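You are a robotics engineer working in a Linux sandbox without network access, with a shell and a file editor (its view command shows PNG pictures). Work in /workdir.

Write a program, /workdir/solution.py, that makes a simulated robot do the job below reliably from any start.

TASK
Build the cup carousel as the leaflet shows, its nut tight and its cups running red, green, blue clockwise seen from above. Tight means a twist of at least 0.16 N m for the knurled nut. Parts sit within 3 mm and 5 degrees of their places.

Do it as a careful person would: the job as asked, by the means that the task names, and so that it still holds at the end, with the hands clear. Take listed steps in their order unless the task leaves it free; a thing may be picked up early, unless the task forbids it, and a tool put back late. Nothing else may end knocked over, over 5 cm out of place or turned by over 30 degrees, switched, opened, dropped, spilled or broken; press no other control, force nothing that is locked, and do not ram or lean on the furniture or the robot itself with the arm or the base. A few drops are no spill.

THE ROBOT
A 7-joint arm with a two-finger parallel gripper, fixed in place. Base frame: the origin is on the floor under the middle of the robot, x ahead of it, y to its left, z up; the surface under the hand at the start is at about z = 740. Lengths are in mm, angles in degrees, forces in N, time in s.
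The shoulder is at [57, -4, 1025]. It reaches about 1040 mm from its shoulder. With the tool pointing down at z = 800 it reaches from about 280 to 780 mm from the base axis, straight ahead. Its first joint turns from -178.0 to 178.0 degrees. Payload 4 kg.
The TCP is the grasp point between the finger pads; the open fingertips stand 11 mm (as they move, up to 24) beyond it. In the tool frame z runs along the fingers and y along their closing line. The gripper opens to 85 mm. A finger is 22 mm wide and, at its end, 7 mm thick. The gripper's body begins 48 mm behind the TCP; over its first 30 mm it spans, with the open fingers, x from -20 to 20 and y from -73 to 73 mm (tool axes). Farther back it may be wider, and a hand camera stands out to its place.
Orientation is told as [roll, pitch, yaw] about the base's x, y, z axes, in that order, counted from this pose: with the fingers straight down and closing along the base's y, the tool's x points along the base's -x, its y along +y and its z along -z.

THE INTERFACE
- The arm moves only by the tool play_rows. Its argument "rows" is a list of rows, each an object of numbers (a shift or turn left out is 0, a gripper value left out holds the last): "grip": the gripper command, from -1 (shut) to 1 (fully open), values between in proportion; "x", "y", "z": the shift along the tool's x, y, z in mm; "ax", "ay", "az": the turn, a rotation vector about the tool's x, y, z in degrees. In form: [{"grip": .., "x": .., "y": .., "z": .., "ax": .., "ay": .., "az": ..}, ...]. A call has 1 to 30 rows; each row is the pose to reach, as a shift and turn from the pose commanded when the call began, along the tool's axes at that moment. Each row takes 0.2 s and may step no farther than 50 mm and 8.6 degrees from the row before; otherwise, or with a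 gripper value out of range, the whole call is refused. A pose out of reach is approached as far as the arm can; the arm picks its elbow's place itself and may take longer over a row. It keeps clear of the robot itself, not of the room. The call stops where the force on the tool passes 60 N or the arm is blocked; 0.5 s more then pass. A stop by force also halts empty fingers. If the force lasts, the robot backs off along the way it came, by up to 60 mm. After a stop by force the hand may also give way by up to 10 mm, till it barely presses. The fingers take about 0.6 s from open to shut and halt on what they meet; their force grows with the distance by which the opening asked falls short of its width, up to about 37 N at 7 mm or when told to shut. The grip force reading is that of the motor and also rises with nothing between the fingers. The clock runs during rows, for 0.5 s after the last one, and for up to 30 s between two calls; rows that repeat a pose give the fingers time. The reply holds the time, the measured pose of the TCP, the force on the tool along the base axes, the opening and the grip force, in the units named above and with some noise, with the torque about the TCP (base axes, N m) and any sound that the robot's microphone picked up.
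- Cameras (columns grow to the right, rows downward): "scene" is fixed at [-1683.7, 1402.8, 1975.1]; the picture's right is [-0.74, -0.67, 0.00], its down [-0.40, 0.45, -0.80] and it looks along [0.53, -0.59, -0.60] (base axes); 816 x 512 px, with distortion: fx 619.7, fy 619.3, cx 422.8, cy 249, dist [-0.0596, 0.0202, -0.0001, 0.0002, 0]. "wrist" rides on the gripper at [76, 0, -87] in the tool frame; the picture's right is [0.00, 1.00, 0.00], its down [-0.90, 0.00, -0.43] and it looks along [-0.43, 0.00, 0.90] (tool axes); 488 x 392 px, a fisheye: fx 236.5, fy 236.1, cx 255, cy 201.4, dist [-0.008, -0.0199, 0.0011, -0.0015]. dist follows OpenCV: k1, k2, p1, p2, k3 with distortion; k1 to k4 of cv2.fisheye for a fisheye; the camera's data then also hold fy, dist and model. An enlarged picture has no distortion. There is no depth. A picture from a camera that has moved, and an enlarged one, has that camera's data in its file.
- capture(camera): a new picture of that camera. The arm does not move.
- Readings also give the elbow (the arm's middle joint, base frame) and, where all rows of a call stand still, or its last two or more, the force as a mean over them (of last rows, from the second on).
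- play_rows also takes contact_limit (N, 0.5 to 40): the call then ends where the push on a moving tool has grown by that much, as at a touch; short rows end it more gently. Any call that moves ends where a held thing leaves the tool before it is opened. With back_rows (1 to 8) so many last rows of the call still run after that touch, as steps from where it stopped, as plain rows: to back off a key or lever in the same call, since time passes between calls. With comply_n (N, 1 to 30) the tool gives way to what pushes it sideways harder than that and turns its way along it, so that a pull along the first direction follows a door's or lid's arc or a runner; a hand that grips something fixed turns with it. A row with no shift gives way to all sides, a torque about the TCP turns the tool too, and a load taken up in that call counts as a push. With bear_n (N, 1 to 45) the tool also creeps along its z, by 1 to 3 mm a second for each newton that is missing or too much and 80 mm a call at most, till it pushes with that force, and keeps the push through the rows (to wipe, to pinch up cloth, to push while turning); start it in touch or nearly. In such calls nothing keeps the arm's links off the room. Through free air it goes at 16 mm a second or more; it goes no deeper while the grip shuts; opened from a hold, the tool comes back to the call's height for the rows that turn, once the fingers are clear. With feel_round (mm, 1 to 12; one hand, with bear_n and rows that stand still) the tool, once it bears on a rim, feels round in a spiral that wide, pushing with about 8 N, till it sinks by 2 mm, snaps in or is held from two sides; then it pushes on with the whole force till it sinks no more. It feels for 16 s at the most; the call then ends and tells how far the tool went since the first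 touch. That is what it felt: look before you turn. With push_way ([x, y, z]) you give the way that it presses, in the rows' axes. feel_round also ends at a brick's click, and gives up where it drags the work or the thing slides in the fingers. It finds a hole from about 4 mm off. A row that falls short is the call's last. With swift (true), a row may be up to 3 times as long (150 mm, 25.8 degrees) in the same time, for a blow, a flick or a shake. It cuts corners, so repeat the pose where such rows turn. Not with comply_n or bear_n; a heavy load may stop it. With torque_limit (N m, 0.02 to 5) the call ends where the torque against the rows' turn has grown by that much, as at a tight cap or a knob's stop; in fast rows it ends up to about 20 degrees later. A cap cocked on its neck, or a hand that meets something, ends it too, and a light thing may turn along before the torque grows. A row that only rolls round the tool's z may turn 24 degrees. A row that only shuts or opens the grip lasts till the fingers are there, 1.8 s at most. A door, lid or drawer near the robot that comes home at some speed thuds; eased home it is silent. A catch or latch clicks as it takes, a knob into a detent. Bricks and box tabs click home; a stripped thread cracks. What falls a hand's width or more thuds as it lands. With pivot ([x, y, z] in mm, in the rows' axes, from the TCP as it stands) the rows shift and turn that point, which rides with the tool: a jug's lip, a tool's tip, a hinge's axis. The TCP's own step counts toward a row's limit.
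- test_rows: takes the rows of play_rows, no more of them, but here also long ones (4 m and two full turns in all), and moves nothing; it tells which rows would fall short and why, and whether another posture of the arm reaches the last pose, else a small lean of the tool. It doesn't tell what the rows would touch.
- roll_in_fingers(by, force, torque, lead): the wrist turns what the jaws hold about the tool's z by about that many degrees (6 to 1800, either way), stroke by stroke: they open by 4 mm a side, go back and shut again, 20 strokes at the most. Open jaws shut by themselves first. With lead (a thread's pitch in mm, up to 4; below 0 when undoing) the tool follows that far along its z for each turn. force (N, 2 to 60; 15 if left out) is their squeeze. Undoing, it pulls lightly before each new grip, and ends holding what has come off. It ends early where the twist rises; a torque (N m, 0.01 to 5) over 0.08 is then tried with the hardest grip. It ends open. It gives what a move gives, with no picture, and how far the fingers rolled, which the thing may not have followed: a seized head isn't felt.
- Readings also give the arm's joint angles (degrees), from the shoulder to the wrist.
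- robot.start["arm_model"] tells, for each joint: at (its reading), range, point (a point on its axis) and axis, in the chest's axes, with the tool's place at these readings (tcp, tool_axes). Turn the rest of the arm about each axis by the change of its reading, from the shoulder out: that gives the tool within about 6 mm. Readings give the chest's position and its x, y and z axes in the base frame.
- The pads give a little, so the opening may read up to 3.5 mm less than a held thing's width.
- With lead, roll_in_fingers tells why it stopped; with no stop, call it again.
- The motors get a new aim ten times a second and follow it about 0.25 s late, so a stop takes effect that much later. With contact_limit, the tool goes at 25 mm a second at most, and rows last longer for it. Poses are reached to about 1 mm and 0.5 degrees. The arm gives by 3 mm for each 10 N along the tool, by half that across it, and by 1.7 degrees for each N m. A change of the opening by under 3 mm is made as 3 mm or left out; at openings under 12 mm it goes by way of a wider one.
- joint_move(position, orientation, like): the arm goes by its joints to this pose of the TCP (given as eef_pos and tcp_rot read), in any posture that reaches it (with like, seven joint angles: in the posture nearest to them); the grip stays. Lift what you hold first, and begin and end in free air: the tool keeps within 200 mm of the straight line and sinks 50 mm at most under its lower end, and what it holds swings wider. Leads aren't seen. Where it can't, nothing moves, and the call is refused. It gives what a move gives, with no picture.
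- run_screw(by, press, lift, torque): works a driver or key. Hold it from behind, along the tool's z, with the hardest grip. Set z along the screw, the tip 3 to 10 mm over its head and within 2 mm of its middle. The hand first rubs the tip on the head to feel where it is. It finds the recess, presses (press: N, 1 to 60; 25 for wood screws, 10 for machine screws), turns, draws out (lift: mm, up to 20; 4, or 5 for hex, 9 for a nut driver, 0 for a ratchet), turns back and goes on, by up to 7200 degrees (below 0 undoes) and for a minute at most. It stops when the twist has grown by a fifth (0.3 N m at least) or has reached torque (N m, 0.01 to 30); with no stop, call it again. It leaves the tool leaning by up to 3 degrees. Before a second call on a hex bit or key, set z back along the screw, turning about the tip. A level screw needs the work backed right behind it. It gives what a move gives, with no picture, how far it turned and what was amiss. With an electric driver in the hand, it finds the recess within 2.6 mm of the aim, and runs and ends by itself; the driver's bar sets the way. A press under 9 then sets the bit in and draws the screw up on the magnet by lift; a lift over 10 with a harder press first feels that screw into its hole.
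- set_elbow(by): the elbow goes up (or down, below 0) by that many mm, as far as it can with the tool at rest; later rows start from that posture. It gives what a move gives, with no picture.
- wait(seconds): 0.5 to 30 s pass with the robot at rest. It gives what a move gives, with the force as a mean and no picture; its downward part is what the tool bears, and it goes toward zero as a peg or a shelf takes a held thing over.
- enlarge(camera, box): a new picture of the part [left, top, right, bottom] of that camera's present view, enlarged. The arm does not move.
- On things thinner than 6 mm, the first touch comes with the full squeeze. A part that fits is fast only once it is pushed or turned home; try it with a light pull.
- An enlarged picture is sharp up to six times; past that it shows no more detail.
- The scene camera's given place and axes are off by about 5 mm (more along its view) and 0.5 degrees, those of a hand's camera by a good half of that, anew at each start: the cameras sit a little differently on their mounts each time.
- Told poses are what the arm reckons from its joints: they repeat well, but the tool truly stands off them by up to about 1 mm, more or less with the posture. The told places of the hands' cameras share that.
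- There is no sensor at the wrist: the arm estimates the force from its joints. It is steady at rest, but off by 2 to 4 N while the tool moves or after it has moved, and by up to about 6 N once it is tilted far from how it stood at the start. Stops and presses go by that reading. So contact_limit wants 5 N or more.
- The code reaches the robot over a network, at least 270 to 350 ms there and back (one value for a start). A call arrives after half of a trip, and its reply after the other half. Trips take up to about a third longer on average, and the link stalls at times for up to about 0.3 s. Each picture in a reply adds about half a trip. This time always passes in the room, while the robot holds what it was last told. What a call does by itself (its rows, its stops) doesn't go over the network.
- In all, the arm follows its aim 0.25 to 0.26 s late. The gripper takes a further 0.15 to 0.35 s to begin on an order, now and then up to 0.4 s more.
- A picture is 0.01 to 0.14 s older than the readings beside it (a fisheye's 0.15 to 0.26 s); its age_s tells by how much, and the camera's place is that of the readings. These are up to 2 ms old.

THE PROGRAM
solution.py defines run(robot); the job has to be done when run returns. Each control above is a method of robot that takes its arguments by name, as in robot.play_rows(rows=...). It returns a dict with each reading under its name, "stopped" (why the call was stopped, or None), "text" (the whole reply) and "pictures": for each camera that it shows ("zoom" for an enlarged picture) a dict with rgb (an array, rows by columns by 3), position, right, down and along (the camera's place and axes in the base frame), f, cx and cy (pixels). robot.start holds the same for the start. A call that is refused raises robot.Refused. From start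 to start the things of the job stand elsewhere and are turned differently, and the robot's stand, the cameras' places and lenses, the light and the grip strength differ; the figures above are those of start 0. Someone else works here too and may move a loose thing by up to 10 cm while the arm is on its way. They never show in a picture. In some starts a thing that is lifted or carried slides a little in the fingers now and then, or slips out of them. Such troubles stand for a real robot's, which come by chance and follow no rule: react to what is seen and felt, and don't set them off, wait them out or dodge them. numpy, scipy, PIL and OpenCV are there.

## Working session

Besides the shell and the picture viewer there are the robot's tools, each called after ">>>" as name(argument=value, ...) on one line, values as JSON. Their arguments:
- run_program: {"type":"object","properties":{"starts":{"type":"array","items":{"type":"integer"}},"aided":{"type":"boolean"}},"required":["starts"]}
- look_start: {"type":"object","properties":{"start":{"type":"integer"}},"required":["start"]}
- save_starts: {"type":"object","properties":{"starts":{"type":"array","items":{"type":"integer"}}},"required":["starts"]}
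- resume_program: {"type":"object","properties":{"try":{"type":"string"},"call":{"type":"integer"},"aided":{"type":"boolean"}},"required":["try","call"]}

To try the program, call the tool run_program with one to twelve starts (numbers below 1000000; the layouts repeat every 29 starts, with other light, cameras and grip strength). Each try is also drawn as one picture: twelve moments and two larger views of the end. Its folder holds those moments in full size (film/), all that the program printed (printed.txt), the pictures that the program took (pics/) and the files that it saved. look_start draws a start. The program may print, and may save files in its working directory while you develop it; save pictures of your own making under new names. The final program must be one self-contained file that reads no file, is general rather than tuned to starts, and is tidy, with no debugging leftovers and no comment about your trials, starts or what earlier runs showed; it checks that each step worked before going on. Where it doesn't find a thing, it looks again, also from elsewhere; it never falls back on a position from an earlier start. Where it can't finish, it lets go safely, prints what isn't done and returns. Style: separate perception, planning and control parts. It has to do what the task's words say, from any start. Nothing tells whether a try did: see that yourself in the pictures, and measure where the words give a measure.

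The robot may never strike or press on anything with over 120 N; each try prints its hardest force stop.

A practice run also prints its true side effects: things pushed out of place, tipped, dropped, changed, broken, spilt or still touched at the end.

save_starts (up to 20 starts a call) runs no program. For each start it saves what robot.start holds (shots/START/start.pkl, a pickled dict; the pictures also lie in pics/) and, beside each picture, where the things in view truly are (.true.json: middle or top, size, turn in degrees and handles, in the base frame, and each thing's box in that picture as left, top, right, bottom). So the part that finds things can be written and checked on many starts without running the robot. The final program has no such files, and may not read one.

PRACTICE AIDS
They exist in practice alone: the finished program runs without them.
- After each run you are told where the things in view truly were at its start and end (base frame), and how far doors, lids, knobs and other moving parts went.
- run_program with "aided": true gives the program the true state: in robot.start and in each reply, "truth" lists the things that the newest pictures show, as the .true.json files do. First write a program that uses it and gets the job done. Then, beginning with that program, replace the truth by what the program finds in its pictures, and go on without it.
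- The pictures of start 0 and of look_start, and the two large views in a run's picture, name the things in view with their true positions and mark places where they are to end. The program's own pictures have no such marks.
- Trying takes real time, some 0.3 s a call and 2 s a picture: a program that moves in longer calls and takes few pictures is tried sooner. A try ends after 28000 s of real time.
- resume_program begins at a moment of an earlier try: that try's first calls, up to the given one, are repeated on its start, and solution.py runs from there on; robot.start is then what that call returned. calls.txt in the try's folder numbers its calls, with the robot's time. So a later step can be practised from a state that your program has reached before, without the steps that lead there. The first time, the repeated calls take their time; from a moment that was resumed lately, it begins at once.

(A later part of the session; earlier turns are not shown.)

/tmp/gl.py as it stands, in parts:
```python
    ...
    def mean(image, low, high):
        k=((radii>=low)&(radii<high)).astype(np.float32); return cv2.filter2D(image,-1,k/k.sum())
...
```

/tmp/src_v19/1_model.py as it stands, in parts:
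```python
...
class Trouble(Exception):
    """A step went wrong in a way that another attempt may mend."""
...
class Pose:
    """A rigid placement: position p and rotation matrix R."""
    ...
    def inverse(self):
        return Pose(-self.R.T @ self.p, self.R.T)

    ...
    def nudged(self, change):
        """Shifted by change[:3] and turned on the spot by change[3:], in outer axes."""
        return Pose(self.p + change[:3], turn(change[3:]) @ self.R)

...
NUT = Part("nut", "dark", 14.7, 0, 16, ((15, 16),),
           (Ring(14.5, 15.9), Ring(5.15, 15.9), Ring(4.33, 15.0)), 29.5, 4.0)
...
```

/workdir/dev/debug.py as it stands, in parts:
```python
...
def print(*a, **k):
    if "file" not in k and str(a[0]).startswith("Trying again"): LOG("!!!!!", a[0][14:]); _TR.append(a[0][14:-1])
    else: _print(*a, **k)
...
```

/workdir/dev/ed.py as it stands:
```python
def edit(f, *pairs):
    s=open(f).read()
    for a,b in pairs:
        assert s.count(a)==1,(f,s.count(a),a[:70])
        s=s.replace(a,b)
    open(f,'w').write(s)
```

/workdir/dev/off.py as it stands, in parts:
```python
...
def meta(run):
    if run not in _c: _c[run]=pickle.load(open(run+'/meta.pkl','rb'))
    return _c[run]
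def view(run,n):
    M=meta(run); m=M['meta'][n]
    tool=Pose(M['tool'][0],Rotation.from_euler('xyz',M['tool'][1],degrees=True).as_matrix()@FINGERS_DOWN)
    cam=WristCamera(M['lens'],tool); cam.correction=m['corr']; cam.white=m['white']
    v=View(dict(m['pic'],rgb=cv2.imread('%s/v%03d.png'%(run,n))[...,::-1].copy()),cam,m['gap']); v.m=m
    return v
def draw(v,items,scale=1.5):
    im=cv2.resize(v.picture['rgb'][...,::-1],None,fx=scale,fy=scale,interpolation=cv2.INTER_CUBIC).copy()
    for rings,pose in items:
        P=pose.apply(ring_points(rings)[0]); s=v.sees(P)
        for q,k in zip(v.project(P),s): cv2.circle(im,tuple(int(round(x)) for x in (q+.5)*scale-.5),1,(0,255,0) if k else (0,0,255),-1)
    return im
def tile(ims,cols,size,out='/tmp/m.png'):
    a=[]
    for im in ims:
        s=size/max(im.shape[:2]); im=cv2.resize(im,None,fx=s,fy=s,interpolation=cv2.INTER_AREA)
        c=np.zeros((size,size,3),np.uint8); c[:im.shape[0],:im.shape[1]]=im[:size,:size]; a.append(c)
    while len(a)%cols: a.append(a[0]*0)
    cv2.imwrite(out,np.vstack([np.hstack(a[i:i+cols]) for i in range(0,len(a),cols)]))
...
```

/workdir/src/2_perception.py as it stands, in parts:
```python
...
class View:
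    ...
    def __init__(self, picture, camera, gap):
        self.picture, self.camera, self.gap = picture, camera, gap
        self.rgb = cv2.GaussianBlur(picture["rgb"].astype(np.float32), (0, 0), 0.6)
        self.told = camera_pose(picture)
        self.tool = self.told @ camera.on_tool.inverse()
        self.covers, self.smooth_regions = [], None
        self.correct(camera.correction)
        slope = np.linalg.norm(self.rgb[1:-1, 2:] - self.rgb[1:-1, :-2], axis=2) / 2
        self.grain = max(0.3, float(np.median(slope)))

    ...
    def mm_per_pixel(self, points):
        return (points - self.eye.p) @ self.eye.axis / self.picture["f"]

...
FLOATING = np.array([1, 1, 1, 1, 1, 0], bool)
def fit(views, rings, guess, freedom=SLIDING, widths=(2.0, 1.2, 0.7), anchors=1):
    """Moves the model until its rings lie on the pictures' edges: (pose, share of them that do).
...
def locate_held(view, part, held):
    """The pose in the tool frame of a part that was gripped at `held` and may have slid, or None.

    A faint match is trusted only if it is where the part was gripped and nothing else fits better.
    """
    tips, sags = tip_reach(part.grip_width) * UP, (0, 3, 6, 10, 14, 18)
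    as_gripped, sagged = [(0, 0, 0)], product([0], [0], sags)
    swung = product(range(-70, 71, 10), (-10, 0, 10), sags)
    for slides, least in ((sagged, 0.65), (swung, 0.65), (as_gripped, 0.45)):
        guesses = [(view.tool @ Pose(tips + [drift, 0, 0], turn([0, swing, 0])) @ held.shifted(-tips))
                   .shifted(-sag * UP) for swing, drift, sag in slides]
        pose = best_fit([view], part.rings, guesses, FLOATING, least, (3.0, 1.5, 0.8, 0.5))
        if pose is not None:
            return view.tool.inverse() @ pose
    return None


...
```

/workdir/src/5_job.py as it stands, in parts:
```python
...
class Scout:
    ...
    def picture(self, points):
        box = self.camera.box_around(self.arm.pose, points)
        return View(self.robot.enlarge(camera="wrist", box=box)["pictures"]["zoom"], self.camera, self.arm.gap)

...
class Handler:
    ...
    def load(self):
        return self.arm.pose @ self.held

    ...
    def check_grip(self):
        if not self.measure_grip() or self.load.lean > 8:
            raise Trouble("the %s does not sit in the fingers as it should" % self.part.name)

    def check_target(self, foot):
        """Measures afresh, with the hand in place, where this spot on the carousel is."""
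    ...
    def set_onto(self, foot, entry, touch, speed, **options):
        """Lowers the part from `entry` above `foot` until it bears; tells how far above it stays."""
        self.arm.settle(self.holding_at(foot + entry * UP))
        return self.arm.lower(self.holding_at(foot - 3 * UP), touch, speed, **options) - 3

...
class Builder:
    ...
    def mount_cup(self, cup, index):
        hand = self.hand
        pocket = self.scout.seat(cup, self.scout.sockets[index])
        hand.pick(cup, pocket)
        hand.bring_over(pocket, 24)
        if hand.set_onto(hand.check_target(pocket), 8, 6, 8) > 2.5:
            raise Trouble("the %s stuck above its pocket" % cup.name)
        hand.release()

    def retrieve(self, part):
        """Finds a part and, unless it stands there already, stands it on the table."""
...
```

```bash
cd /workdir && grep -A3 '^#214' runs/031_start1068/log.txt | cut -c1-120; awk '/^#214 /{f=1} /^#215 /{f=0} f' runs/031_start1068/log.txt | awk -F'q=' '$2>0.42' | cut -c1-130 | sort | uniq | head -8;  cd dev; python3 - <<'E'
from off import *
r='/workdir/runs/031_start1068'
ims=[]
for k in (214,):
    v=view(r,k); n,p,R=v.m['load']; pose=v.tool@Pose(p,R)
    ims+= [draw(v,[],1.5)]; ims[-1]=np.clip(ims[-1]*2.5,0,255).astype(np.uint8)
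    print(v.grain)
r='/workdir/runs/031_start1063'
v=view(r,290); print([(t['name'],t['centre'],t['yaw']) for t in v.m['truth'] if t['name'] in('turntable','sorting cup')])
ims.append(draw(v,[],1.5))
tile(ims,2,640)
E
grep -A12 '!!!!!' /workdir/runs/031_start1063/log.txt | cut -c1-150 | grep -v '^    fit'; tail -22 /workdir/runs/031_start1063/log.txt | cut -c1-170
```

```text
#214 PIC [200, 191, 309, 292] look<measure_grip<check_grip<bring_over<put_nut_on_stud<mount_nut
    fit r14 n3 [358.91, 382.49, 764.39] lean 1.0 d=[0.09, 0.2, -0.89] q=0.45
    fit r14 n3 [358.8, 382.32, 764.2] lean 1.0 d=[-0.02, 0.03, 1.92] q=0.42
    fit r14 n3 [359.58, 385.52, 764.19] lean 4.4 d=[0.76, 3.23, 4.91] q=0.18
    fit r14 n3 [351.72, 372.25, 759.86] lean 52.4 d=[-3.91, -5.47, -7.77] q=0.47
    fit r14 n3 [358.54, 381.95, 763.76] lean 0.5 d=[5.01, 7.23, 12.53] q=0.44
    fit r14 n3 [358.7, 382.14, 763.98] lean 0.8 d=[6.44, 9.23, 4.28] q=0.44
    fit r14 n3 [358.75, 382.24, 764.09] lean 0.9 d=[6.09, 8.75, 8.67] q=0.43
    fit r14 n3 [358.82, 382.33, 764.21] lean 0.9 d=[6.16, 8.84, 12.79] q=0.44
    fit r14 n3 [358.91, 382.49, 764.39] lean 1.0 d=[0.09, 0.2, -0.89] q=0.45
    fit r14 n3 [358.93, 382.52, 764.42] lean 1.1 d=[-0.34, -0.4, 2.17] q=0.46
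    fit r14 n3 [362.75, 388.34, 741.79] lean 54.3 d=[-3.83, -5.01, -10.66] q=0.46
1.3323895931243896
[('turntable', [455.0, 469.0, 789.0], -16.0), ('sorting cup', [509.0, 483.0, 803.0], -110.0), ('sorting cup', [440.0, 415.0, 803.0], -101.0), ('sorting cup', [416.0, 509.0, 827.0], -50.0)]
!!!!! the blue cup stuck above its pocket.
#295 PIC [186, 178, 324, 317] look<measure_grip<recover<_build
    locate_held ('blue cup', 'SLID [-1.6, -0.0, 3.5] turn [0.1, -0.2, 0.0]')
    plan_parking [376.07, 578.15, 740.0]
    plan_carry [[416, 508, 65], [409, 520, 65], [403, 531, 65], [396, 543, 65], [389, 555, 65], [383, 566, 53], [376, 578, 34]]
#296 794.3 play {'rows': 5} [415.3, 509.5, 854.2] F [-0.7, -0.2, -2.5] g 38.9 12.6 j [38, 52, -30, 69, 21, 59, 34]  move<carry<park<recover
#297 797.2 play {'rows': 10} [375.1, 579.3, 804.8] F [0.0, -0.9, -0.8] g 38.9 12.0 j [46, 60, -29, 60, 23, 60, 35]  move<carry<park<recover
#298 799.7 play {'rows': 8, 'contact_limit': 6} [375.7, 578.6, 789.2] F [-1.3, -0.6, 3.5] g 38.9 12.6 j [46, 61, -29, 61, 23, 58, 35]  lower<park<reco
#299 801.6 play {'rows': {'grip': 0.22352941176470598}} [375.7, 578.5, 789.2] F [-0.6, 0.8, -0.9] g 52.4 0.1 j [46, 61, -29, 61, 23, 58, 35]  set_gap<
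#300 803.6 play {'rows': 6} [376.3, 577.0, 830.7] F [0.0, 0.9, -1.3] g 52.4 0.1 j [46, 58, -30, 59, 22, 62, 35]  move<release<park<recover
#301 805.5 play {'rows': 5} [376.7, 576.0, 880.2] F [1.1, -0.6, -0.1] g 52.4 0.0 j [46, 55, -30, 56, 21, 68, 36]  rise<recover<_build
#302 808.9 play {'rows': 12} [454.3, 468.3, 926.0] F [-0.7, 0.9, -0.3] g 52.4 0.1 j [43, 48, -16, 57, 12, 76, -7]  move<travel<hover<inspect
#320 834.6 play {'rows': 3} [414.5, 507.7, 834.2] F [0.0, -0.2, -1.2] g 38.9 11.0 j [38, 53, -29, 70, 21, 56, 33]  move<settle<set_onto<mount_cup
#321 836.1 play {'rows': 3} [414.4, 507.8, 834.2] F [0.0, -0.1, -1.2] g 38.9 11.6 j [38, 53, -29, 70, 21, 56, 33]  move<settle<set_onto<mount_cup
#322 838.9 play {'rows': 8, 'contact_limit': 6} [414.9, 509.2, 826.7] F [1.2, -0.2, 1.2] g 38.9 11.8 j [38, 54, -29, 70, 21, 56, 33] stopped in row 8: the force on the to
#323 840.4 play {'rows': {'grip': 0.22352941176470598}} [414.8, 509.2, 826.7] F [1.1, 0.0, 0.4] g 52.9 0.1 j [38, 54, -29, 70, 21, 56, 33]  set_gap<release<mount_cup<_bui
#324 842.5 play {'rows': 6} [415.4, 506.6, 871.1] F [1.3, 0.6, -0.8] g 52.9 0.0 j [38, 50, -30, 68, 20, 61, 34]  move<release<mount_cup
#325 845.8 play {'rows': 12} [454.5, 468.9, 926.9] F [-0.7, 1.1, -0.3] g 52.9 0.0 j [43, 48, -16, 56, 12, 77, -7]  move<travel<hover<inspect
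#326 847.2 play {'rows': {'grip': 1.0}} [454.5, 468.8, 926.9] F [-0.4, 1.1, -0.2] g 85.1 0.1 j [43, 48, -16, 56, 12, 77, -7]  set_gap<hover<inspect<_build
#327 PIC [150, 67, 359, 265] look<inspect<_build
    fit r84 n3 [454.61, 468.98, 777.0] lean 0.0 d=[-1.28, 0.27, 0.0] q=0.58
    fit r84 n3 [456.6, 468.92, 777.0] lean 0.0 d=[-1.29, 0.2, 0.0] q=0.19
    fit r84 n3 [454.62, 468.99, 777.0] lean 0.0 d=[-1.28, -1.73, 0.0] q=0.59
    fit r84 n3 [454.61, 468.99, 777.0] lean 0.0 d=[0.72, 0.27, 0.0] q=0.58
    fit r84 n3 [455.5, 466.92, 777.0] lean 0.0 d=[-0.4, 0.21, 0.0] q=0.19
    fit r84 n4 [454.64, 468.99, 777.0] lean 0.0 d=[0.02, 0.0, 0.0] q=0.62
    fit r20 n2 [508.81, 483.54, 780.7] lean 0.0 d=[0.48, 0.19, 0.0] q=0.98
    fit r20 n2 [508.81, 483.54, 780.72] lean 0.0 d=[-0.0, 0.0, 0.02] q=0.98
    fit r20 n2 [414.91, 508.75, 780.7] lean 0.0 d=[0.62, -0.43, 0.0] q=0.98
    fit r20 n2 [414.86, 508.74, 780.62] lean 0.0 d=[-0.04, -0.01, -0.08] q=0.98
    fit r20 n2 [440.43, 415.29, 780.7] lean 0.0 d=[0.18, 0.84, 0.0] q=0.95
    fit r20 n2 [440.33, 415.12, 780.43] lean 0.0 d=[-0.1, -0.17, -0.27] q=0.95
===== turntable lost None ['red cup', 'blue cup', 'green cup'] [454.64, 468.99, 740.0]
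#328 849.7 play {'rows': 4} [454.5, 468.4, 964.2] F [0.0, 0.3, -0.1] g 85.1 0.1 j [44, 47, -16, 52, 12, 83, -6]  rise<let_go
```

View /tmp/m.png

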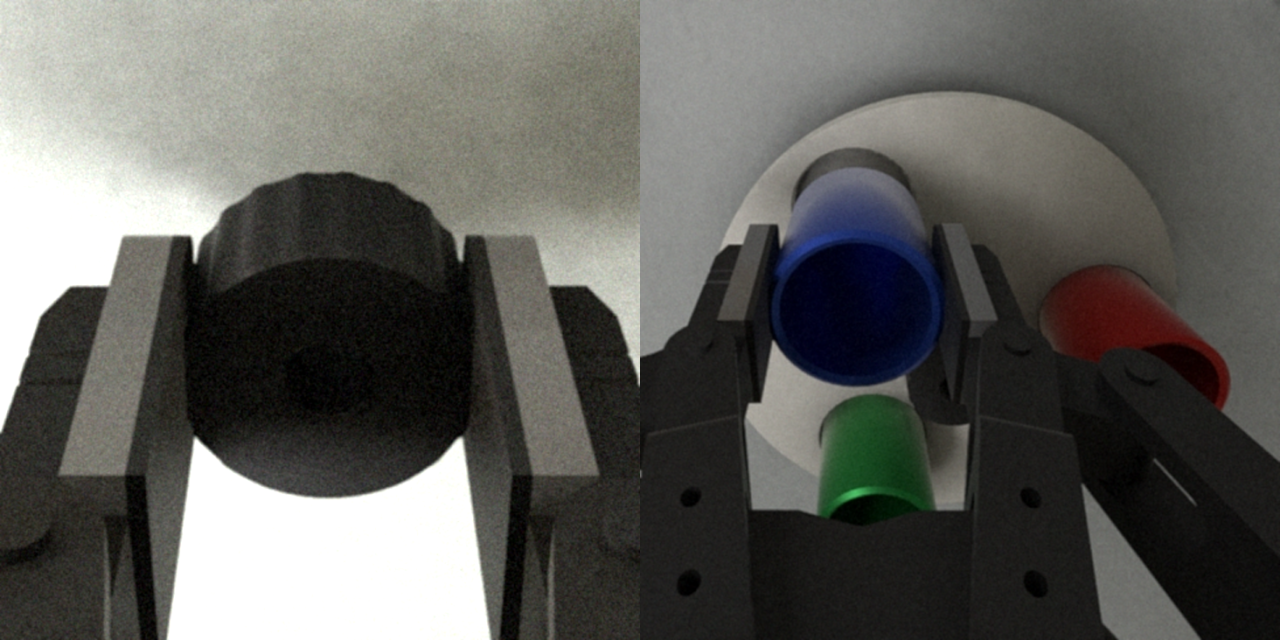

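```bash
cd /workdir/dev && cat > /tmp/e2.py <<'E'
import sys; sys.path.insert(0,'/workdir/dev')
from off import *
def soften(v,s):
    v.rgb=cv2.GaussianBlur(v.picture['rgb'].astype(np.float32),(0,0),s)
    slope=np.linalg.norm(v.rgb[1:-1,2:]-v.rgb[1:-1,:-2],axis=2)/2
    return float(np.median(slope))
rows=[]
for r in [r for p in('028','030','031') for r in sorted(glob.glob('/workdir/runs/%s*'%p))]:
    M=meta(r)['meta']
    for n in M:
        if 'check_grip' in M[n]['who'] and M[n]['load'][0]=='nut':
            v=view(r,n); _,p,R=v.m['load']; g=v.tool@Pose(p,R)
            row=[]
            for s,fl in ((0.6,.3),(1.2,.3),(1.8,.3),(1.8,.15),(2.4,.15)):
                v.grain=max(fl,soften(v,s))
                pose,q=fit([v],NUT.rings,g,FLOATING,(3.0,1.5,.8,.5))
                bad=max(fit([v],NUT.rings,g.nudged(np.r_[d,0,0,0]),FLOATING,(3.0,1.5,.8,.5))[1] for d in ([9,0,0],[0,9,0],[-9,0,0],[0,-9,0]))
                row.append(np.r_[q,(v.tool.inverse()@pose).p-p,pose.lean])
            rows.append(row)
A=np.array(rows); print(v.mm_per_pixel(g.p),A.shape)
for k in range(A.shape[1]): print(np.sort(A[:,k,0])[:6],np.median(A[:,k,0]),'mean',A[:,k,1:].mean(0),'sd',A[:,k,1:].std(0),'max',np.abs(A[:,k,1:]).max(0))
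E
python3 /tmp/e2.py
```

```text
0.13955015473417537 (60, 5, 5)
[0.45 0.61 0.62 0.63 0.65 0.67] 0.8981481481481481 mean [-0.16  0.03  0.47  0.45] sd [0.43 0.21 0.52 0.21] max [0.97 0.68 1.8  1.04]
[0.55 0.67 0.71 0.73 0.75 0.77] 0.9138736263736263 mean [-0.18  0.03  0.49  0.46] sd [0.45 0.21 0.53 0.23] max [1.08 0.67 1.71 1.  ]
[0.59 0.71 0.75 0.75 0.75 0.79] 0.8957322551662175 mean [-0.24  0.04  0.55  0.47] sd [0.49 0.21 0.55 0.26] max [1.16 0.67 1.76 1.13]
[0.59 0.73 0.75 0.75 0.75 0.79] 0.8981481481481481 mean [-0.24  0.04  0.56  0.46] sd [0.49 0.21 0.55 0.27] max [1.24 0.67 1.87 1.13]
[0.6  0.69 0.74 0.74 0.75 0.76] 0.8703703703703703 mean [-0.3   0.04  0.62  0.47] sd [0.52 0.21 0.58 0.28] max [1.44 0.69 1.88 1.3 ]
```

```bash
cd /workdir && python3 - <<'E'
import sys
sys.path.insert(0,'dev')
from ed import edit
edit('src/2_perception.py',
('''(0, 0), 0.6)
        self.told''','''(0, 0), max(0.6, picture["f"] / 1000))
        self.told'''),
('(as_gripped, 0.45)','(as_gripped, 0.4)'))
edit('src/5_job.py',
('''        if hand.set_onto(hand.check_target(pocket), 8, 6, 8) > 2.5:
            raise Trouble("the %s stuck above its pocket" % cup.name)
''','''        if hand.set_onto(hand.check_target(pocket), 8, 6, 8) > 2.5:
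            hand.check_grip()   # it also bears early if it has slid down in the fingers
            if hand.load.p[2] > pocket[2] + 2.5:
                raise Trouble("the %s stuck above its pocket" % cup.name)
'''))
E
cd dev; python3 - <<'E'
from off import *
import collections
r='/workdir/runs/031_start1068'; M=meta(r)['meta']; d=collections.defaultdict(list)
for n in M: d[M[n]['who'][:44]].append(round(M[n]['pic']['f']))
for k,v in d.items(): print(k,min(v),max(v))
E
cd ..; cat > dev/plan_mix.py <<'E'
SEED=7
def inject(name, n, rng):
    if n <= (6 if name == "ball" else 2) and rng.random() < (0.12 if name == "ball" else 0.35): return rng.uniform(0.2, 0.95)
E
./build.sh mix
```

```text
sweep<survey<_build 308 308
look<calibrate<_build 456 672
look<find_spare_balls<_build 266 516
look<inspect<_build 437 441
look<pick<mount_disc<_build 294 605
look<look_again<take<pick<mount_disc 312 436
look<measure_grip<check_grip<bring_over<moun 298 755
look<find_spare_balls<take_ball<mount_ball<_ 264 521
look<look_again<take<take_ball<mount_ball 1354 1371
look<check_target<mount_ball<_build 328 491
look<pick<put_nut_on_stud<mount_nut<_build 266 1277
look<look_again<take<pick<put_nut_on_stud<mo 1153 1155
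look<measure_grip<check_grip<bring_over<put_ 985 997
look<measure_grip<recover<_build 985 985
look<check_target<put_nut_on_stud<mount_nut< 365 365
look<pick<mount_cup<_build 282 1120
look<look_again<take<pick<mount_cup 966 995
look<check_target<mount_cup<_build 286 378
1966 solution.py
```

>>> run_program(starts=[1069,1070,1071,1072,1073,1074,1075,1076,1077,1078,1079,1080], aided=true)

```text
start 1069: the program ran to its end; ended at 1356 s after 535 calls; force stops 0; side effects: none; picture: runs/032_start1069/film.png
truly, at the start (base frame, mm): carousel base middle [575.0, 468.0, 775.0], turned 51.0 degrees; ball cage middle [475.0, 672.0, 748.0], turned -112.0 degrees; bearing ball middle [314.0, 561.0, 761.0], turned -30.0 degrees; bearing ball middle [350.0, 540.0, 761.0], turned -30.0 degrees; bearing ball middle [387.0, 519.0, 761.0], turned -30.0 degrees; bearing ball middle [335.0, 597.0, 761.0], turned -30.0 degrees; bearing ball middle [371.0, 576.0, 761.0], turned -30.0 degrees; bearing ball middle [408.0, 555.0, 761.0], turned -30.0 degrees; turntable middle [738.0, 318.0, 752.0], turned 46.0 degrees; sorting cup middle [551.0, 274.0, 762.0], turned -31.0 degrees; sorting cup middle [441.0, 378.0, 762.0], turned -47.0 degrees; sorting cup middle [384.0, 786.0, 762.0], turned 97.0 degrees; knurled nut middle [384.0, 420.0, 748.0], turned 21.0 degrees; ball rest middle [361.0, 558.0, 747.0], turned -30.0 degrees
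truly, at the end (base frame, mm): carousel base middle [575.0, 468.0, 775.0], turned 51.0 degrees; turntable middle [575.0, 468.0, 789.0], turned 65.0 degrees; sorting cup middle [570.0, 524.0, 803.0], turned 47.0 degrees; sorting cup middle [625.0, 444.0, 803.0], turned -39.0 degrees; sorting cup middle [529.0, 436.0, 803.0], turned 40.0 degrees; knurled nut middle [575.0, 468.0, 810.0], turned 130.0 degrees; ball rest middle [361.0, 558.0, 747.0], turned -30.0 degrees; leaflet middle [822.0, 687.0, 873.0], turned -54.0 degrees
The carousel is built.
{'a part slipped out of the fingers': 3, 'the fingers did not close on the part': 1, 'the nut is not where it was': 1, 'the nut finds no thread this way up': 1, 'the arm did not get to its place': 1} calls 535 pics 137 clock 1356.3 cpu 104

start 1070: the program ran to its end; ended at 1341 s after 599 calls; force stops 0; side effects: none; picture: runs/032_start1070/film.png
truly, at the start (base frame, mm): carousel base middle [527.0, 382.0, 775.0], turned 50.0 degrees; ball cage middle [421.0, 614.0, 748.0], turned 67.0 degrees; bearing ball middle [294.0, 359.0, 761.0], turned -36.0 degrees; bearing ball middle [328.0, 335.0, 761.0], turned -36.0 degrees; bearing ball middle [362.0, 310.0, 761.0], turned -36.0 degrees; bearing ball middle [319.0, 393.0, 761.0], turned -36.0 degrees; bearing ball middle [353.0, 369.0, 761.0], turned -36.0 degrees; bearing ball middle [387.0, 344.0, 761.0], turned -36.0 degrees; turntable middle [744.0, 250.0, 752.0], turned -29.0 degrees; sorting cup middle [485.0, 230.0, 762.0], turned 148.0 degrees; sorting cup middle [556.0, 124.0, 762.0], turned 8.0 degrees; sorting cup middle [288.0, 696.0, 762.0], turned 41.0 degrees; knurled nut middle [538.0, 534.0, 748.0], turned 129.0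 degrees
truly, at the end (base frame, mm): carousel base middle [527.0, 382.0, 775.0], turned 50.0 degrees; ball cage middle [527.0, 382.0, 768.0], turned 39.0 degrees; turntable middle [527.0, 382.0, 789.0], turned -9.0 degrees; sorting cup middle [579.0, 402.0, 803.0], turned -171.0 degrees; sorting cup middle [517.0, 326.0, 803.0], turned -61.0 degrees; sorting cup middle [483.0, 418.0, 803.0], turned 76.0 degrees; knurled nut middle [527.0, 382.0, 810.0], turned -56.0 degrees; ball rest middle [340.0, 351.0, 747.0], turned -36.0 degrees; leaflet middle [736.0, 618.0, 873.0], turned -41.0 degrees
The carousel is built.
{'a part slipped out of the fingers': 6, 'the arm did not get to its place': 1, 'the blue cup has slid in the fingers': 1} calls 599 pics 144 clock 1340.9 cpu 65

start 1071: the program ran to its end; ended at 944 s after 393 calls; force stops 0; side effects: none; picture: runs/032_start1071/film.png
truly, at the start (base frame, mm): carousel base middle [551.0, 451.0, 775.0], turned -54.0 degrees; ball cage middle [421.0, 325.0, 748.0], turned 9.0 degrees; bearing ball middle [333.0, 625.0, 761.0], turned -68.0 degrees; bearing ball middle [349.0, 586.0, 761.0], turned -68.0 degrees; bearing ball middle [365.0, 547.0, 761.0], turned -68.0 degrees; bearing ball middle [372.0, 641.0, 761.0], turned -68.0 degrees; bearing ball middle [388.0, 602.0, 761.0], turned -68.0 degrees; bearing ball middle [403.0, 563.0, 761.0], turned -68.0 degrees; turntable middle [688.0, 292.0, 752.0], turned -48.0 degrees; sorting cup middle [592.0, 155.0, 762.0], turned 168.0 degrees; sorting cup middle [547.0, 232.0, 762.0], turned 66.0 degrees; sorting cup middle [252.0, 497.0, 762.0], turned 68.0 degrees; knurled nut middle [543.0, 613.0, 748.0], turned -7.0 degrees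; ball rest middle [368.0, 594.0, 747.0], turned -68.0 degrees
truly, at the end (base frame, mm): carousel base middle [551.0, 451.0, 775.0], turned -54.0 degrees; turntable middle [551.0, 451.0, 789.0], turned -30.0 degrees; sorting cup middle [607.0, 451.0, 803.0], turned -124.0 degrees; sorting cup middle [523.0, 403.0, 803.0], turned 127.0 degrees; sorting cup middle [523.0, 500.0, 803.0], turned 122.0 degrees; knurled nut middle [551.0, 451.0, 810.0], turned -109.0 degrees; ball rest middle [369.0, 595.0, 747.0], turned -68.0 degrees; leaflet middle [810.0, 646.0, 873.0], turned -52.0 degrees
The carousel is built.
{'a part slipped out of the fingers': 3} calls 393 pics 106 clock 944.3 cpu 69

start 1072: the program ran to its end; ended at 1095 s after 444 calls; force stops 0; side effects: none; picture: runs/032_start1072/film.png
truly, at the start (base frame, mm): carousel base middle [533.0, 445.0, 775.0], turned -41.0 degrees; ball cage middle [423.0, 606.0, 748.0], turned -33.0 degrees; bearing ball middle [208.0, 509.0, 761.0], turned -35.0 degrees; bearing ball middle [243.0, 485.0, 761.0], turned -35.0 degrees; bearing ball middle [277.0, 461.0, 761.0], turned -35.0 degrees; bearing ball middle [233.0, 544.0, 761.0], turned -35.0 degrees; bearing ball middle [267.0, 519.0, 761.0], turned -35.0 degrees; bearing ball middle [301.0, 495.0, 761.0], turned -35.0 degrees; turntable middle [716.0, 264.0, 752.0], turned -146.0 degrees; sorting cup middle [520.0, 285.0, 762.0], turned 15.0 degrees; sorting cup middle [417.0, 299.0, 762.0], turned 73.0 degrees; sorting cup middle [386.0, 385.0, 762.0], turned -132.0 degrees; knurled nut middle [304.0, 344.0, 748.0], turned -3.0 degrees; ball rest middle [255.0, 502.0, 747.0], turned -35.0 degrees; white plug middle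 [123.0, 674.0, 747.0], turned -45.0 degrees; blue plug middle [89.0, 711.0, 747.0], turned -45.0 degrees
truly, at the end (base frame, mm): carousel base middle [533.0, 445.0, 775.0], turned -41.0 degrees; turntable middle [533.0, 446.0, 789.0], turned -126.0 degrees; sorting cup middle [584.0, 469.0, 803.0], turned 170.0 degrees; sorting cup middle [527.0, 390.0, 803.0], turned -44.0 degrees; sorting cup middle [487.0, 479.0, 803.0], turned -148.0 degrees; knurled nut middle [533.0, 445.0, 810.0], turned 168.0 degrees; leaflet middle [678.0, 644.0, 873.0], turned -40.0 degrees; ball rest middle [255.0, 502.0, 747.0], turned -35.0 degrees
The carousel is built.
{'a part slipped out of the fingers': 4} calls 444 pics 113 clock 1094.8 cpu 61

start 1073: the program ran to its end; ended at 1067 s after 439 calls; force stops 0; side effects: none; picture: runs/032_start1073/film.png
truly, at the start (base frame, mm): carousel base middle [577.0, 319.0, 775.0], turned -132.0 degrees; ball cage middle [453.0, 550.0, 748.0], turned -44.0 degrees; bearing ball middle [301.0, 420.0, 761.0], turned -49.0 degrees; bearing ball middle [328.0, 388.0, 761.0], turned -49.0 degrees; bearing ball middle [356.0, 357.0, 761.0], turned -49.0 degrees; bearing ball middle [332.0, 447.0, 761.0], turned -49.0 degrees; bearing ball middle [360.0, 416.0, 761.0], turned -49.0 degrees; bearing ball middle [388.0, 384.0, 761.0], turned -49.0 degrees; turntable middle [729.0, 197.0, 752.0], turned -48.0 degrees; sorting cup middle [477.0, 140.0, 762.0], turned 80.0 degrees; sorting cup middle [566.0, 88.0, 762.0], turned 165.0 degrees; sorting cup middle [430.0, 258.0, 762.0], turned -156.0 degrees; knurled nut middle [298.0, 316.0, 748.0], turned 38.0 degrees; ball rest middle [344.0, 402.0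, 747.0], turned -49.0 degrees
truly, at the end (base frame, mm): carousel base middle [577.0, 319.0, 775.0], turned -132.0 degrees; ball cage middle [577.0, 319.0, 768.0], turned -68.0 degrees; turntable middle [578.0, 319.0, 789.0], turned -33.0 degrees; sorting cup middle [634.0, 316.0, 803.0], turned 86.0 degrees; sorting cup middle [547.0, 273.0, 803.0], turned 108.0 degrees; sorting cup middle [553.0, 369.0, 803.0], turned -67.0 degrees; knurled nut middle [577.0, 319.0, 810.0], turned 138.0 degrees; leaflet middle [687.0, 586.0, 873.0], turned -47.0 degrees; ball rest middle [344.0, 402.0, 747.0], turned -48.0 degrees
The carousel is built.
{'a part slipped out of the fingers': 3, 'the fingers met something on the way down to the green cup': 1} calls 439 pics 116 clock 1066.8 cpu 65

start 1074: the program ran to its end; ended at 835 s after 326 calls; force stops 0; side effects: none; picture: runs/032_start1074/film.png
truly, at the start (base frame, mm): carousel base middle [558.0, 304.0, 775.0], turned -133.0 degrees; ball cage middle [444.0, 508.0, 748.0], turned 29.0 degrees; bearing ball middle [283.0, 296.0, 761.0], turned -46.0 degrees; bearing ball middle [312.0, 265.0, 761.0], turned -46.0 degrees; bearing ball middle [342.0, 235.0, 761.0], turned -46.0 degrees; bearing ball middle [313.0, 325.0, 761.0], turned -46.0 degrees; bearing ball middle [343.0, 295.0, 761.0], turned -46.0 degrees; bearing ball middle [372.0, 265.0, 761.0], turned -46.0 degrees; turntable middle [745.0, 174.0, 752.0], turned -46.0 degrees; sorting cup middle [621.0, 13.0, 762.0], turned 175.0 degrees; sorting cup middle [433.0, 227.0, 762.0], turned 50.0 degrees; sorting cup middle [229.0, 425.0, 762.0], turned 83.0 degrees; knurled nut middle [487.0, 146.0, 748.0], turned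 -25.0 degrees; ball rest middle [327.0, 280.0, 747.0], turned -46.0 degrees; white plug middle [158.0, 568.0, 747.0], turned -45.0 degrees
truly, at the end (base frame, mm): carousel base middle [557.0, 304.0, 775.0], turned -133.0 degrees; turntable middle [558.0, 304.0, 789.0], turned -30.0 degrees; sorting cup middle [613.0, 304.0, 803.0], turned -113.0 degrees; sorting cup middle [529.0, 256.0, 803.0], turned 92.0 degrees; sorting cup middle [530.0, 353.0, 803.0], turned 141.0 degrees; knurled nut middle [558.0, 304.0, 810.0], turned 169.0 degrees; ball rest middle [328.0, 280.0, 747.0], turned -46.0 degrees; leaflet middle [694.0, 597.0, 873.0], turned -43.0 degrees
The carousel is built.
{'a part slipped out of the fingers': 1} calls 326 pics 89 clock 835.0 cpu 53

start 1075: the program ran to its end; ended at 916 s after 374 calls; force stops 0; side effects: none; picture: runs/032_start1075/film.png
truly, at the start (base frame, mm): carousel base middle [646.0, -123.0, 775.0], turned -137.0 degrees; ball cage middle [854.0, -32.0, 748.0], turned -121.0 degrees; bearing ball middle [717.0, 63.0, 761.0], turned -121.0 degrees; bearing ball middle [695.0, 27.0, 761.0], turned -121.0 degrees; bearing ball middle [774.0, 77.0, 761.0], turned -121.0 degrees; bearing ball middle [753.0, 41.0, 761.0], turned -121.0 degrees; bearing ball middle [731.0, 5.0, 761.0], turned -121.0 degrees; turntable middle [391.0, -337.0, 752.0], turned -28.0 degrees; sorting cup middle [471.0, -119.0, 762.0], turned -139.0 degrees; sorting cup middle [559.0, -25.0, 762.0], turned -12.0 degrees; sorting cup middle [754.0, 205.0, 762.0], turned 117.0 degrees; knurled nut middle [678.0, -289.0, 748.0], turned 36.0 degrees; ball rest middle [735.0, 52.0, 747.0], turned -121.0 degrees
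truly, at the end (base frame, mm): carousel base middle [646.0, -123.0, 775.0], turned -137.0 degrees; turntable middle [647.0, -123.0, 789.0], turned 53.0 degrees; sorting cup middle [692.0, -156.0, 803.0], turned 177.0 degrees; sorting cup middle [596.0, -144.0, 803.0], turned 34.0 degrees; sorting cup middle [654.0, -67.0, 803.0], turned -141.0 degrees; knurled nut middle [646.0, -123.0, 810.0], turned -61.0 degrees; ball rest middle [735.0, 53.0, 747.0], turned -121.0 degrees; leaflet middle [809.0, -414.0, 873.0], turned -144.0 degrees
The carousel is built.
{'a part slipped out of the fingers': 3} calls 374 pics 103 clock 916.0 cpu 61

start 1076: the program ran to its end; ended at 1019 s after 414 calls; force stops 0; side effects: none; picture: runs/032_start1076/film.png
truly, at the start (base frame, mm): carousel base middle [591.0, 357.0, 775.0], turned -140.0 degrees; ball cage middle [442.0, 624.0, 748.0], turned -36.0 degrees; bearing ball middle [304.0, 488.0, 761.0], turned -36.0 degrees; bearing ball middle [338.0, 463.0, 761.0], turned -36.0 degrees; bearing ball middle [372.0, 438.0, 761.0], turned -36.0 degrees; bearing ball middle [329.0, 522.0, 761.0], turned -36.0 degrees; bearing ball middle [363.0, 497.0, 761.0], turned -36.0 degrees; bearing ball middle [397.0, 472.0, 761.0], turned -36.0 degrees; turntable middle [885.0, 286.0, 752.0], turned 119.0 degrees; sorting cup middle [602.0, 141.0, 762.0], turned 138.0 degrees; sorting cup middle [434.0, 284.0, 762.0], turned 70.0 degrees; sorting cup middle [527.0, 480.0, 762.0], turned -107.0 degrees; knurled nut middle [573.0, 213.0, 748.0], turned 10.0 degrees; ball rest middle [350.0, 480.0, 747.0], turned -36.0 degrees
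truly, at the end (base frame, mm): carousel base middle [591.0, 357.0, 775.0], turned -140.0 degrees; ball cage middle [591.0, 357.0, 768.0], turned -59.0 degrees; turntable middle [591.0, 357.0, 789.0], turned 159.0 degrees; sorting cup middle [611.0, 409.0, 803.0], turned 129.0 degrees; sorting cup middle [627.0, 314.0, 803.0], turned 45.0 degrees; sorting cup middle [536.0, 348.0, 803.0], turned -72.0 degrees; knurled nut middle [591.0, 357.0, 810.0], turned 83.0 degrees; leaflet middle [686.0, 659.0, 873.0], turned -41.0 degrees; ball rest middle [352.0, 481.0, 747.0], turned -37.0 degrees
The carousel is built.
{'a part slipped out of the fingers': 3, 'the nut did not come tight on its seat': 1} calls 414 pics 109 clock 1019.1 cpu 63

start 1077: the program ran to its end; ended at 967 s after 390 calls; force stops 0; side effects: none; picture: runs/032_start1077/film.png
truly, at the start (base frame, mm): carousel base middle [488.0, 556.0, 775.0], turned 133.0 degrees; ball cage middle [363.0, 664.0, 748.0], turned 41.0 degrees; bearing ball middle [186.0, 595.0, 761.0], turned -45.0 degrees; bearing ball middle [216.0, 565.0, 761.0], turned -45.0 degrees; bearing ball middle [245.0, 535.0, 761.0], turned -45.0 degrees; bearing ball middle [216.0, 624.0, 761.0], turned -45.0 degrees; bearing ball middle [246.0, 594.0, 761.0], turned -45.0 degrees; bearing ball middle [275.0, 565.0, 761.0], turned -45.0 degrees; turntable middle [603.0, 317.0, 752.0], turned -146.0 degrees; sorting cup middle [330.0, 441.0, 762.0], turned 121.0 degrees; sorting cup middle [466.0, 236.0, 762.0], turned -125.0 degrees; sorting cup middle [294.0, 361.0, 762.0], turned 178.0 degrees; knurled nut middle [570.0, 470.0, 748.0], turned -138.0 degrees; ball rest middle [231.0, 580.0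, 747.0], turned -45.0 degrees; white plug middle [88.0, 710.0, 747.0], turned -45.0 degrees
truly, at the end (base frame, mm): carousel base middle [488.0, 556.0, 775.0], turned 133.0 degrees; ball cage middle [488.0, 555.0, 768.0], turned 27.0 degrees; turntable middle [489.0, 556.0, 789.0], turned -125.0 degrees; sorting cup middle [539.0, 580.0, 803.0], turned 159.0 degrees; sorting cup middle [483.0, 500.0, 803.0], turned -61.0 degrees; sorting cup middle [443.0, 588.0, 803.0], turned 178.0 degrees; knurled nut middle [489.0, 556.0, 810.0], turned 143.0 degrees; leaflet middle [717.0, 649.0, 873.0], turned -55.0 degrees; ball rest middle [231.0, 579.0, 747.0], turned -45.0 degrees
The carousel is built.
{'a part slipped out of the fingers': 3} calls 390 pics 104 clock 967.2 cpu 66

start 1078: the program ran to its end; ended at 1116 s after 483 calls; force stops 0; side effects: none; picture: runs/032_start1078/film.png
truly, at the start (base frame, mm): carousel base middle [598.0, 437.0, 775.0], turned -45.0 degrees; ball cage middle [530.0, 612.0, 748.0], turned 133.0 degrees; bearing ball middle [327.0, 520.0, 761.0], turned -33.0 degrees; bearing ball middle [362.0, 497.0, 761.0], turned -33.0 degrees; bearing ball middle [397.0, 474.0, 761.0], turned -33.0 degrees; bearing ball middle [350.0, 555.0, 761.0], turned -33.0 degrees; bearing ball middle [385.0, 532.0, 761.0], turned -33.0 degrees; bearing ball middle [420.0, 509.0, 761.0], turned -33.0 degrees; turntable middle [795.0, 282.0, 752.0], turned -24.0 degrees; sorting cup middle [641.0, 109.0, 762.0], turned -40.0 degrees; sorting cup middle [536.0, 255.0, 762.0], turned -44.0 degrees; sorting cup middle [347.0, 668.0, 762.0], turned 108.0 degrees; knurled nut middle [494.0, 303.0, 748.0], turned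 -43.0 degrees
truly, at the end (base frame, mm): carousel base middle [598.0, 437.0, 775.0], turned -45.0 degrees; ball cage middle [597.0, 438.0, 768.0], turned 119.0 degrees; turntable middle [598.0, 438.0, 789.0], turned -6.0 degrees; sorting cup middle [648.0, 460.0, 803.0], turned 79.0 degrees; sorting cup middle [592.0, 382.0, 803.0], turned 24.0 degrees; sorting cup middle [552.0, 471.0, 803.0], turned 95.0 degrees; knurled nut middle [597.0, 437.0, 810.0], turned -169.0 degrees; ball rest middle [373.0, 514.0, 747.0], turned -33.0 degrees; leaflet middle [846.0, 601.0, 873.0], turned -50.0 degrees
The carousel is built.
{'a part slipped out of the fingers': 6} calls 483 pics 127 clock 1116.3 cpu 70

start 1079: the program ran to its end; ended at 1089 s after 454 calls; force stops 0; side effects: none; picture: runs/032_start1079/film.png
truly, at the start (base frame, mm): carousel base middle [559.0, 401.0, 775.0], turned 140.0 degrees; ball cage middle [417.0, 549.0, 748.0], turned 133.0 degrees; bearing ball middle [252.0, 342.0, 761.0], turned -35.0 degrees; bearing ball middle [286.0, 317.0, 761.0], turned -35.0 degrees; bearing ball middle [320.0, 293.0, 761.0], turned -35.0 degrees; bearing ball middle [276.0, 376.0, 761.0], turned -35.0 degrees; bearing ball middle [310.0, 352.0, 761.0], turned -35.0 degrees; bearing ball middle [344.0, 327.0, 761.0], turned -35.0 degrees; turntable middle [652.0, 208.0, 752.0], turned -56.0 degrees; sorting cup middle [486.0, 138.0, 762.0], turned 4.0 degrees; sorting cup middle [845.0, 91.0, 762.0], turned -125.0 degrees; sorting cup middle [310.0, 511.0, 762.0], turned -115.0 degrees; knurled nut middle [574.0, 61.0, 748.0], turned 51.0 degrees; ball rest middle [298.0, 335.0, 747.0], turned -35.0 degrees; white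 plug middle [158.0, 568.0, 747.0], turned -45.0 degrees; blue plug middle [124.0, 605.0, 747.0], turned -45.0 degrees
truly, at the end (base frame, mm): carousel base middle [559.0, 401.0, 775.0], turned 140.0 degrees; ball cage middle [559.0, 401.0, 768.0], turned -39.0 degrees; turntable middle [560.0, 400.0, 789.0], turned -77.0 degrees; sorting cup middle [576.0, 453.0, 803.0], turned 73.0 degrees; sorting cup middle [598.0, 359.0, 803.0], turned 162.0 degrees; sorting cup middle [506.0, 387.0, 803.0], turned -93.0 degrees; knurled nut middle [560.0, 400.0, 810.0], turned -95.0 degrees; leaflet middle [726.0, 564.0, 873.0], turned -36.0 degrees; ball rest middle [298.0, 334.0, 747.0], turned -35.0 degrees
The carousel is built.
{'a part slipped out of the fingers': 4} calls 454 pics 118 clock 1088.5 cpu 54

start 1080: the program ran to its end; ended at 1271 s after 532 calls; force stops 0; side effects: none; picture: runs/032_start1080/film.png
truly, at the start (base frame, mm): carousel base middle [529.0, 318.0, 775.0], turned -43.0 degrees; ball cage middle [553.0, 608.0, 748.0], turned -156.0 degrees; bearing ball middle [381.0, 549.0, 761.0], turned -50.0 degrees; bearing ball middle [408.0, 517.0, 761.0], turned -50.0 degrees; bearing ball middle [436.0, 485.0, 761.0], turned -50.0 degrees; bearing ball middle [413.0, 577.0, 761.0], turned -50.0 degrees; bearing ball middle [440.0, 545.0, 761.0], turned -50.0 degrees; bearing ball middle [468.0, 513.0, 761.0], turned -50.0 degrees; turntable middle [796.0, 339.0, 752.0], turned -25.0 degrees; sorting cup middle [636.0, 426.0, 762.0], turned 49.0 degrees; sorting cup middle [758.0, 155.0, 762.0], turned -34.0 degrees; sorting cup middle [328.0, 488.0, 762.0], turned -166.0 degrees; knurled nut middle [661.0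, 151.0, 748.0], turned 132.0 degrees
truly, at the end (base frame, mm): carousel base middle [528.0, 317.0, 775.0], turned -44.0 degrees; ball cage middle [527.0, 317.0, 768.0], turned 143.0 degrees; turntable middle [528.0, 317.0, 789.0], turned 32.0 degrees; sorting cup middle [554.0, 367.0, 803.0], turned -72.0 degrees; sorting cup middle [557.0, 270.0, 803.0], turned -65.0 degrees; sorting cup middle [472.0, 316.0, 803.0], turned 147.0 degrees; knurled nut middle [528.0, 317.0, 810.0], turned -25.0 degrees; ball rest middle [426.0, 532.0, 747.0], turned -50.0 degrees
The carousel is built.
{'a part slipped out of the fingers': 6} calls 532 pics 134 clock 1270.8 cpu 65
```

```bash
cd /workdir && for s in 1069 1070; do grep -v '^    fit' runs/032_start$s/log.txt | grep -B5 '!!!!! the arm' | cut -c1-250; echo; done;  grep -v '^    fit' runs/032_start1076/log.txt | grep -B12 -A22 '!!!!! the nut did' | grep -v 'PIC\|set_gap' | cut -c1-230
```

```text
#405 932.0 play {'rows': 17} [502.8, 359.4, 907.1] F [0.2, -0.4, -0.4] g 84.7 0.2 j [36, 44, -6, 68, 5, 71, -5]  move<travel<take<retrieve
#406 936.3 play {'rows': 17} [481.9, 370.4, 818.6] F [0.7, -0.6, 0.6] g 84.7 0.0 j [44, 48, 8, 76, -10, 59, -63]  move<travel<take<retrieve
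#407 938.2 play {'rows': {'grip': 0.0235294117647058}} [482.3, 370.6, 818.8] F [-0.3, -0.7, 0.9] g 43.5 0.2 j [44, 48, 8, 76, -10, 59, -63]  set_gap<take<retrieve<_build
#408 939.8 play {'rows': 4} [482.9, 371.0, 804.3] F [-2.9, -3.7, 18.4] g 44.9 4.1 j [44, 50, 8, 76, -11, 58, -63]  move<take<retrieve
#409 941.7 play {'rows': 3} [482.3, 370.7, 781.8] F [-0.4, -2.2, 0.3] g 43.5 0.1 j [44, 52, 8, 77, -11, 54, -63]  move<take<retrieve
!!!!! the arm did not get to its place.

#362 892.4 play {'rows': 7} [642.1, 318.9, 829.5] F [-0.7, -1.4, 0.0] g 39.6 17.8 j [35, 55, 8, 59, -1, 60, -46]  move<carry<bring_over<mount_cup
#363 PIC [185, 179, 323, 318] look<measure_grip<check_grip<bring_over<mount_cup
    locate_held ('red cup', 'SLID [1.0, 0.4, 0.5] turn [-0.0, -0.0, -0.0]')
#364 INJECTED drop of red cup row 5 of 13 [581.3, 381.3, 849.2]
#365 896.7 play {'rows': {'grip': -0.17647058823529416}} [581.9, 381.0, 850.3] F [-0.9, -0.7, 1.8] g 38.7 14.5 j [34, 50, -5, 66, 6, 56, -12]  move<bring_over<mount_cup
!!!!! the arm did not get to its place.

#238 528.4 play {'rows': 4} [590.3, 358.1, 862.6] F [-0.3, -0.5, -0.9] g 43.9 0.0 j [18, 61, -44, 53, 38, 78, 101]  move<take<mount_nut
#239 529.9 play {'rows': 3} [590.3, 358.2, 862.8] F [-0.3, -0.5, -0.9] g 43.9 0.0 j [18, 61, -44, 53, 38, 78, 101]  move<take<mount_nut
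#240 532.2 play {'rows': 7, 'contact_limit': 7} [591.1, 357.9, 836.4] F [0.5, -2.2, 1.1] g 43.9 0.1 j [18, 63, -44, 55, 40, 75, 100]  lower<take<mount_nut
#242 541.4 play {'rows': 12, 'bear_n': 5} [590.4, 358.2, 835.3] F [-2.1, -1.7, 4.5] g 28.3 20.6 j [37, 56, 9, 56, -8, 69, -116]  turn_pressing<mount_nut<_build
#243 601.6 roll {'by': 1800, 'force': 15, 'torque': 0.3, 'lead': 1.25} [590.0, 357.5, 831.0] F [-0.4, -0.8, 0.1] g 43.9 0.0 j [45, 57, 27, 58, -24, 70, -157]  screw<mount_nut<_build
    TEXT ['fingers rolled: 770.0', 'strokes: 5'] [0.3, -0.11, -0.13]
#244 661.0 roll {'by': 1800, 'force': 15, 'torque': 0.3, 'lead': 1.25} [590.5, 357.6, 827.3] F [-0.5, -1.2, -0.8] g 43.9 0.0 j [46, 58, 29, 56, -26, 71, -156]  screw<mount_nut<_build
    TEXT ['fingers rolled: 720.0', 'strokes: 5'] [0.33, -0.26, -0.01]
#246 664.7 play {'rows': 6} [589.9, 357.7, 872.7] F [-1.2, 0.6, -1.5] g 40.8 0.0 j [45, 56, 30, 53, -25, 77, -157]  move<release<mount_nut
!!!!! the nut did not come tight on its seat.
#247 666.2 play {'rows': 3} [589.8, 357.9, 878.9] F [0.3, -1.3, -1.5] g 40.8 0.1 j [45, 55, 30, 53, -25, 78, -158]  rise<recover<_build
===== turntable lost nut [None, None, None] [590.51, 357.73, 740.0]
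#248 668.2 play {'rows': 6} [590.4, 357.3, 944.3] F [0.3, -0.7, -2.1] g 40.8 0.1 j [44, 53, 31, 46, -24, 87, -159]  rise<untangle<travel<hover<circle
#249 672.5 play {'rows': 17} [566.1, 341.2, 1098.8] F [-1.8, -1.2, -1.2] g 40.8 0.1 j [37, 48, 17, 24, -13, 109, -87]  untangle<travel<hover<circle<find
#250 677.9 join {} [383.5, 218.0, 1100.1] F [-1.1, -0.8, -1.2] g 40.8 0.0 j [37, -10, 3, 113, 0, 47, 0]  untangle<travel<hover<circle<find<retrieve
#251 682.4 play {'rows': 18} [590.3, 357.1, 940.2] F [0.0, -0.8, 0.6] g 40.8 0.0 j [36, 51, 5, 46, -4, 83, -78]  move<travel<hover<circle<find
#254 689.0 play {'rows': 17} [590.0, 356.5, 939.7] F [-0.8, -0.8, -2.2] g 85.2 0.0 j [30, 52, -10, 46, 8, 83, -4]  move<travel<hover<circle<find
#256 693.9 play {'rows': 17} [590.1, 356.9, 940.2] F [-0.4, -0.8, -1.3] g 85.2 0.1 j [25, 54, -27, 45, 22, 85, 70]  move<travel<hover<circle<find
    locate_fallen ('nut', [590.0, 357.0, 740.0], '[590.72, 357.68, 802.79] lean 1.4')
#258 704.4 play {'rows': 17} [590.8, 357.8, 927.2] F [-0.1, 0.2, -1.9] g 85.2 0.0 j [30, 52, -12, 47, 9, 81, -4]  move<travel<hover<inspect
    plan_drag None
===== turntable lost None [None, None, None] [590.09, 357.89, 740.0]
#260 711.0 play {'rows': 25} [590.1, 358.0, 881.5] F [0.2, -2.0, -1.1] g 85.2 0.1 j [22, 57, -34, 52, 29, 78, 106]  move<travel<take<mount_nut
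#262 714.6 play {'rows': 4} [590.5, 357.6, 856.8] F [0.5, 0.0, -0.4] g 43.2 0.1 j [21, 58, -33, 54, 29, 74, 105]  move<take<mount_nut
#263 716.1 play {'rows': 3} [590.4, 357.9, 856.0] F [-0.5, -0.1, -0.8] g 43.2 0.1 j [21, 59, -34, 54, 29, 74, 105]  move<take<mount_nut
#264 718.4 play {'rows': 7, 'contact_limit': 7} [590.2, 357.3, 830.2] F [-1.1, -0.4, 0.6] g 43.2 0.1 j [21, 60, -34, 56, 31, 72, 104]  lower<take<mount_nut
```

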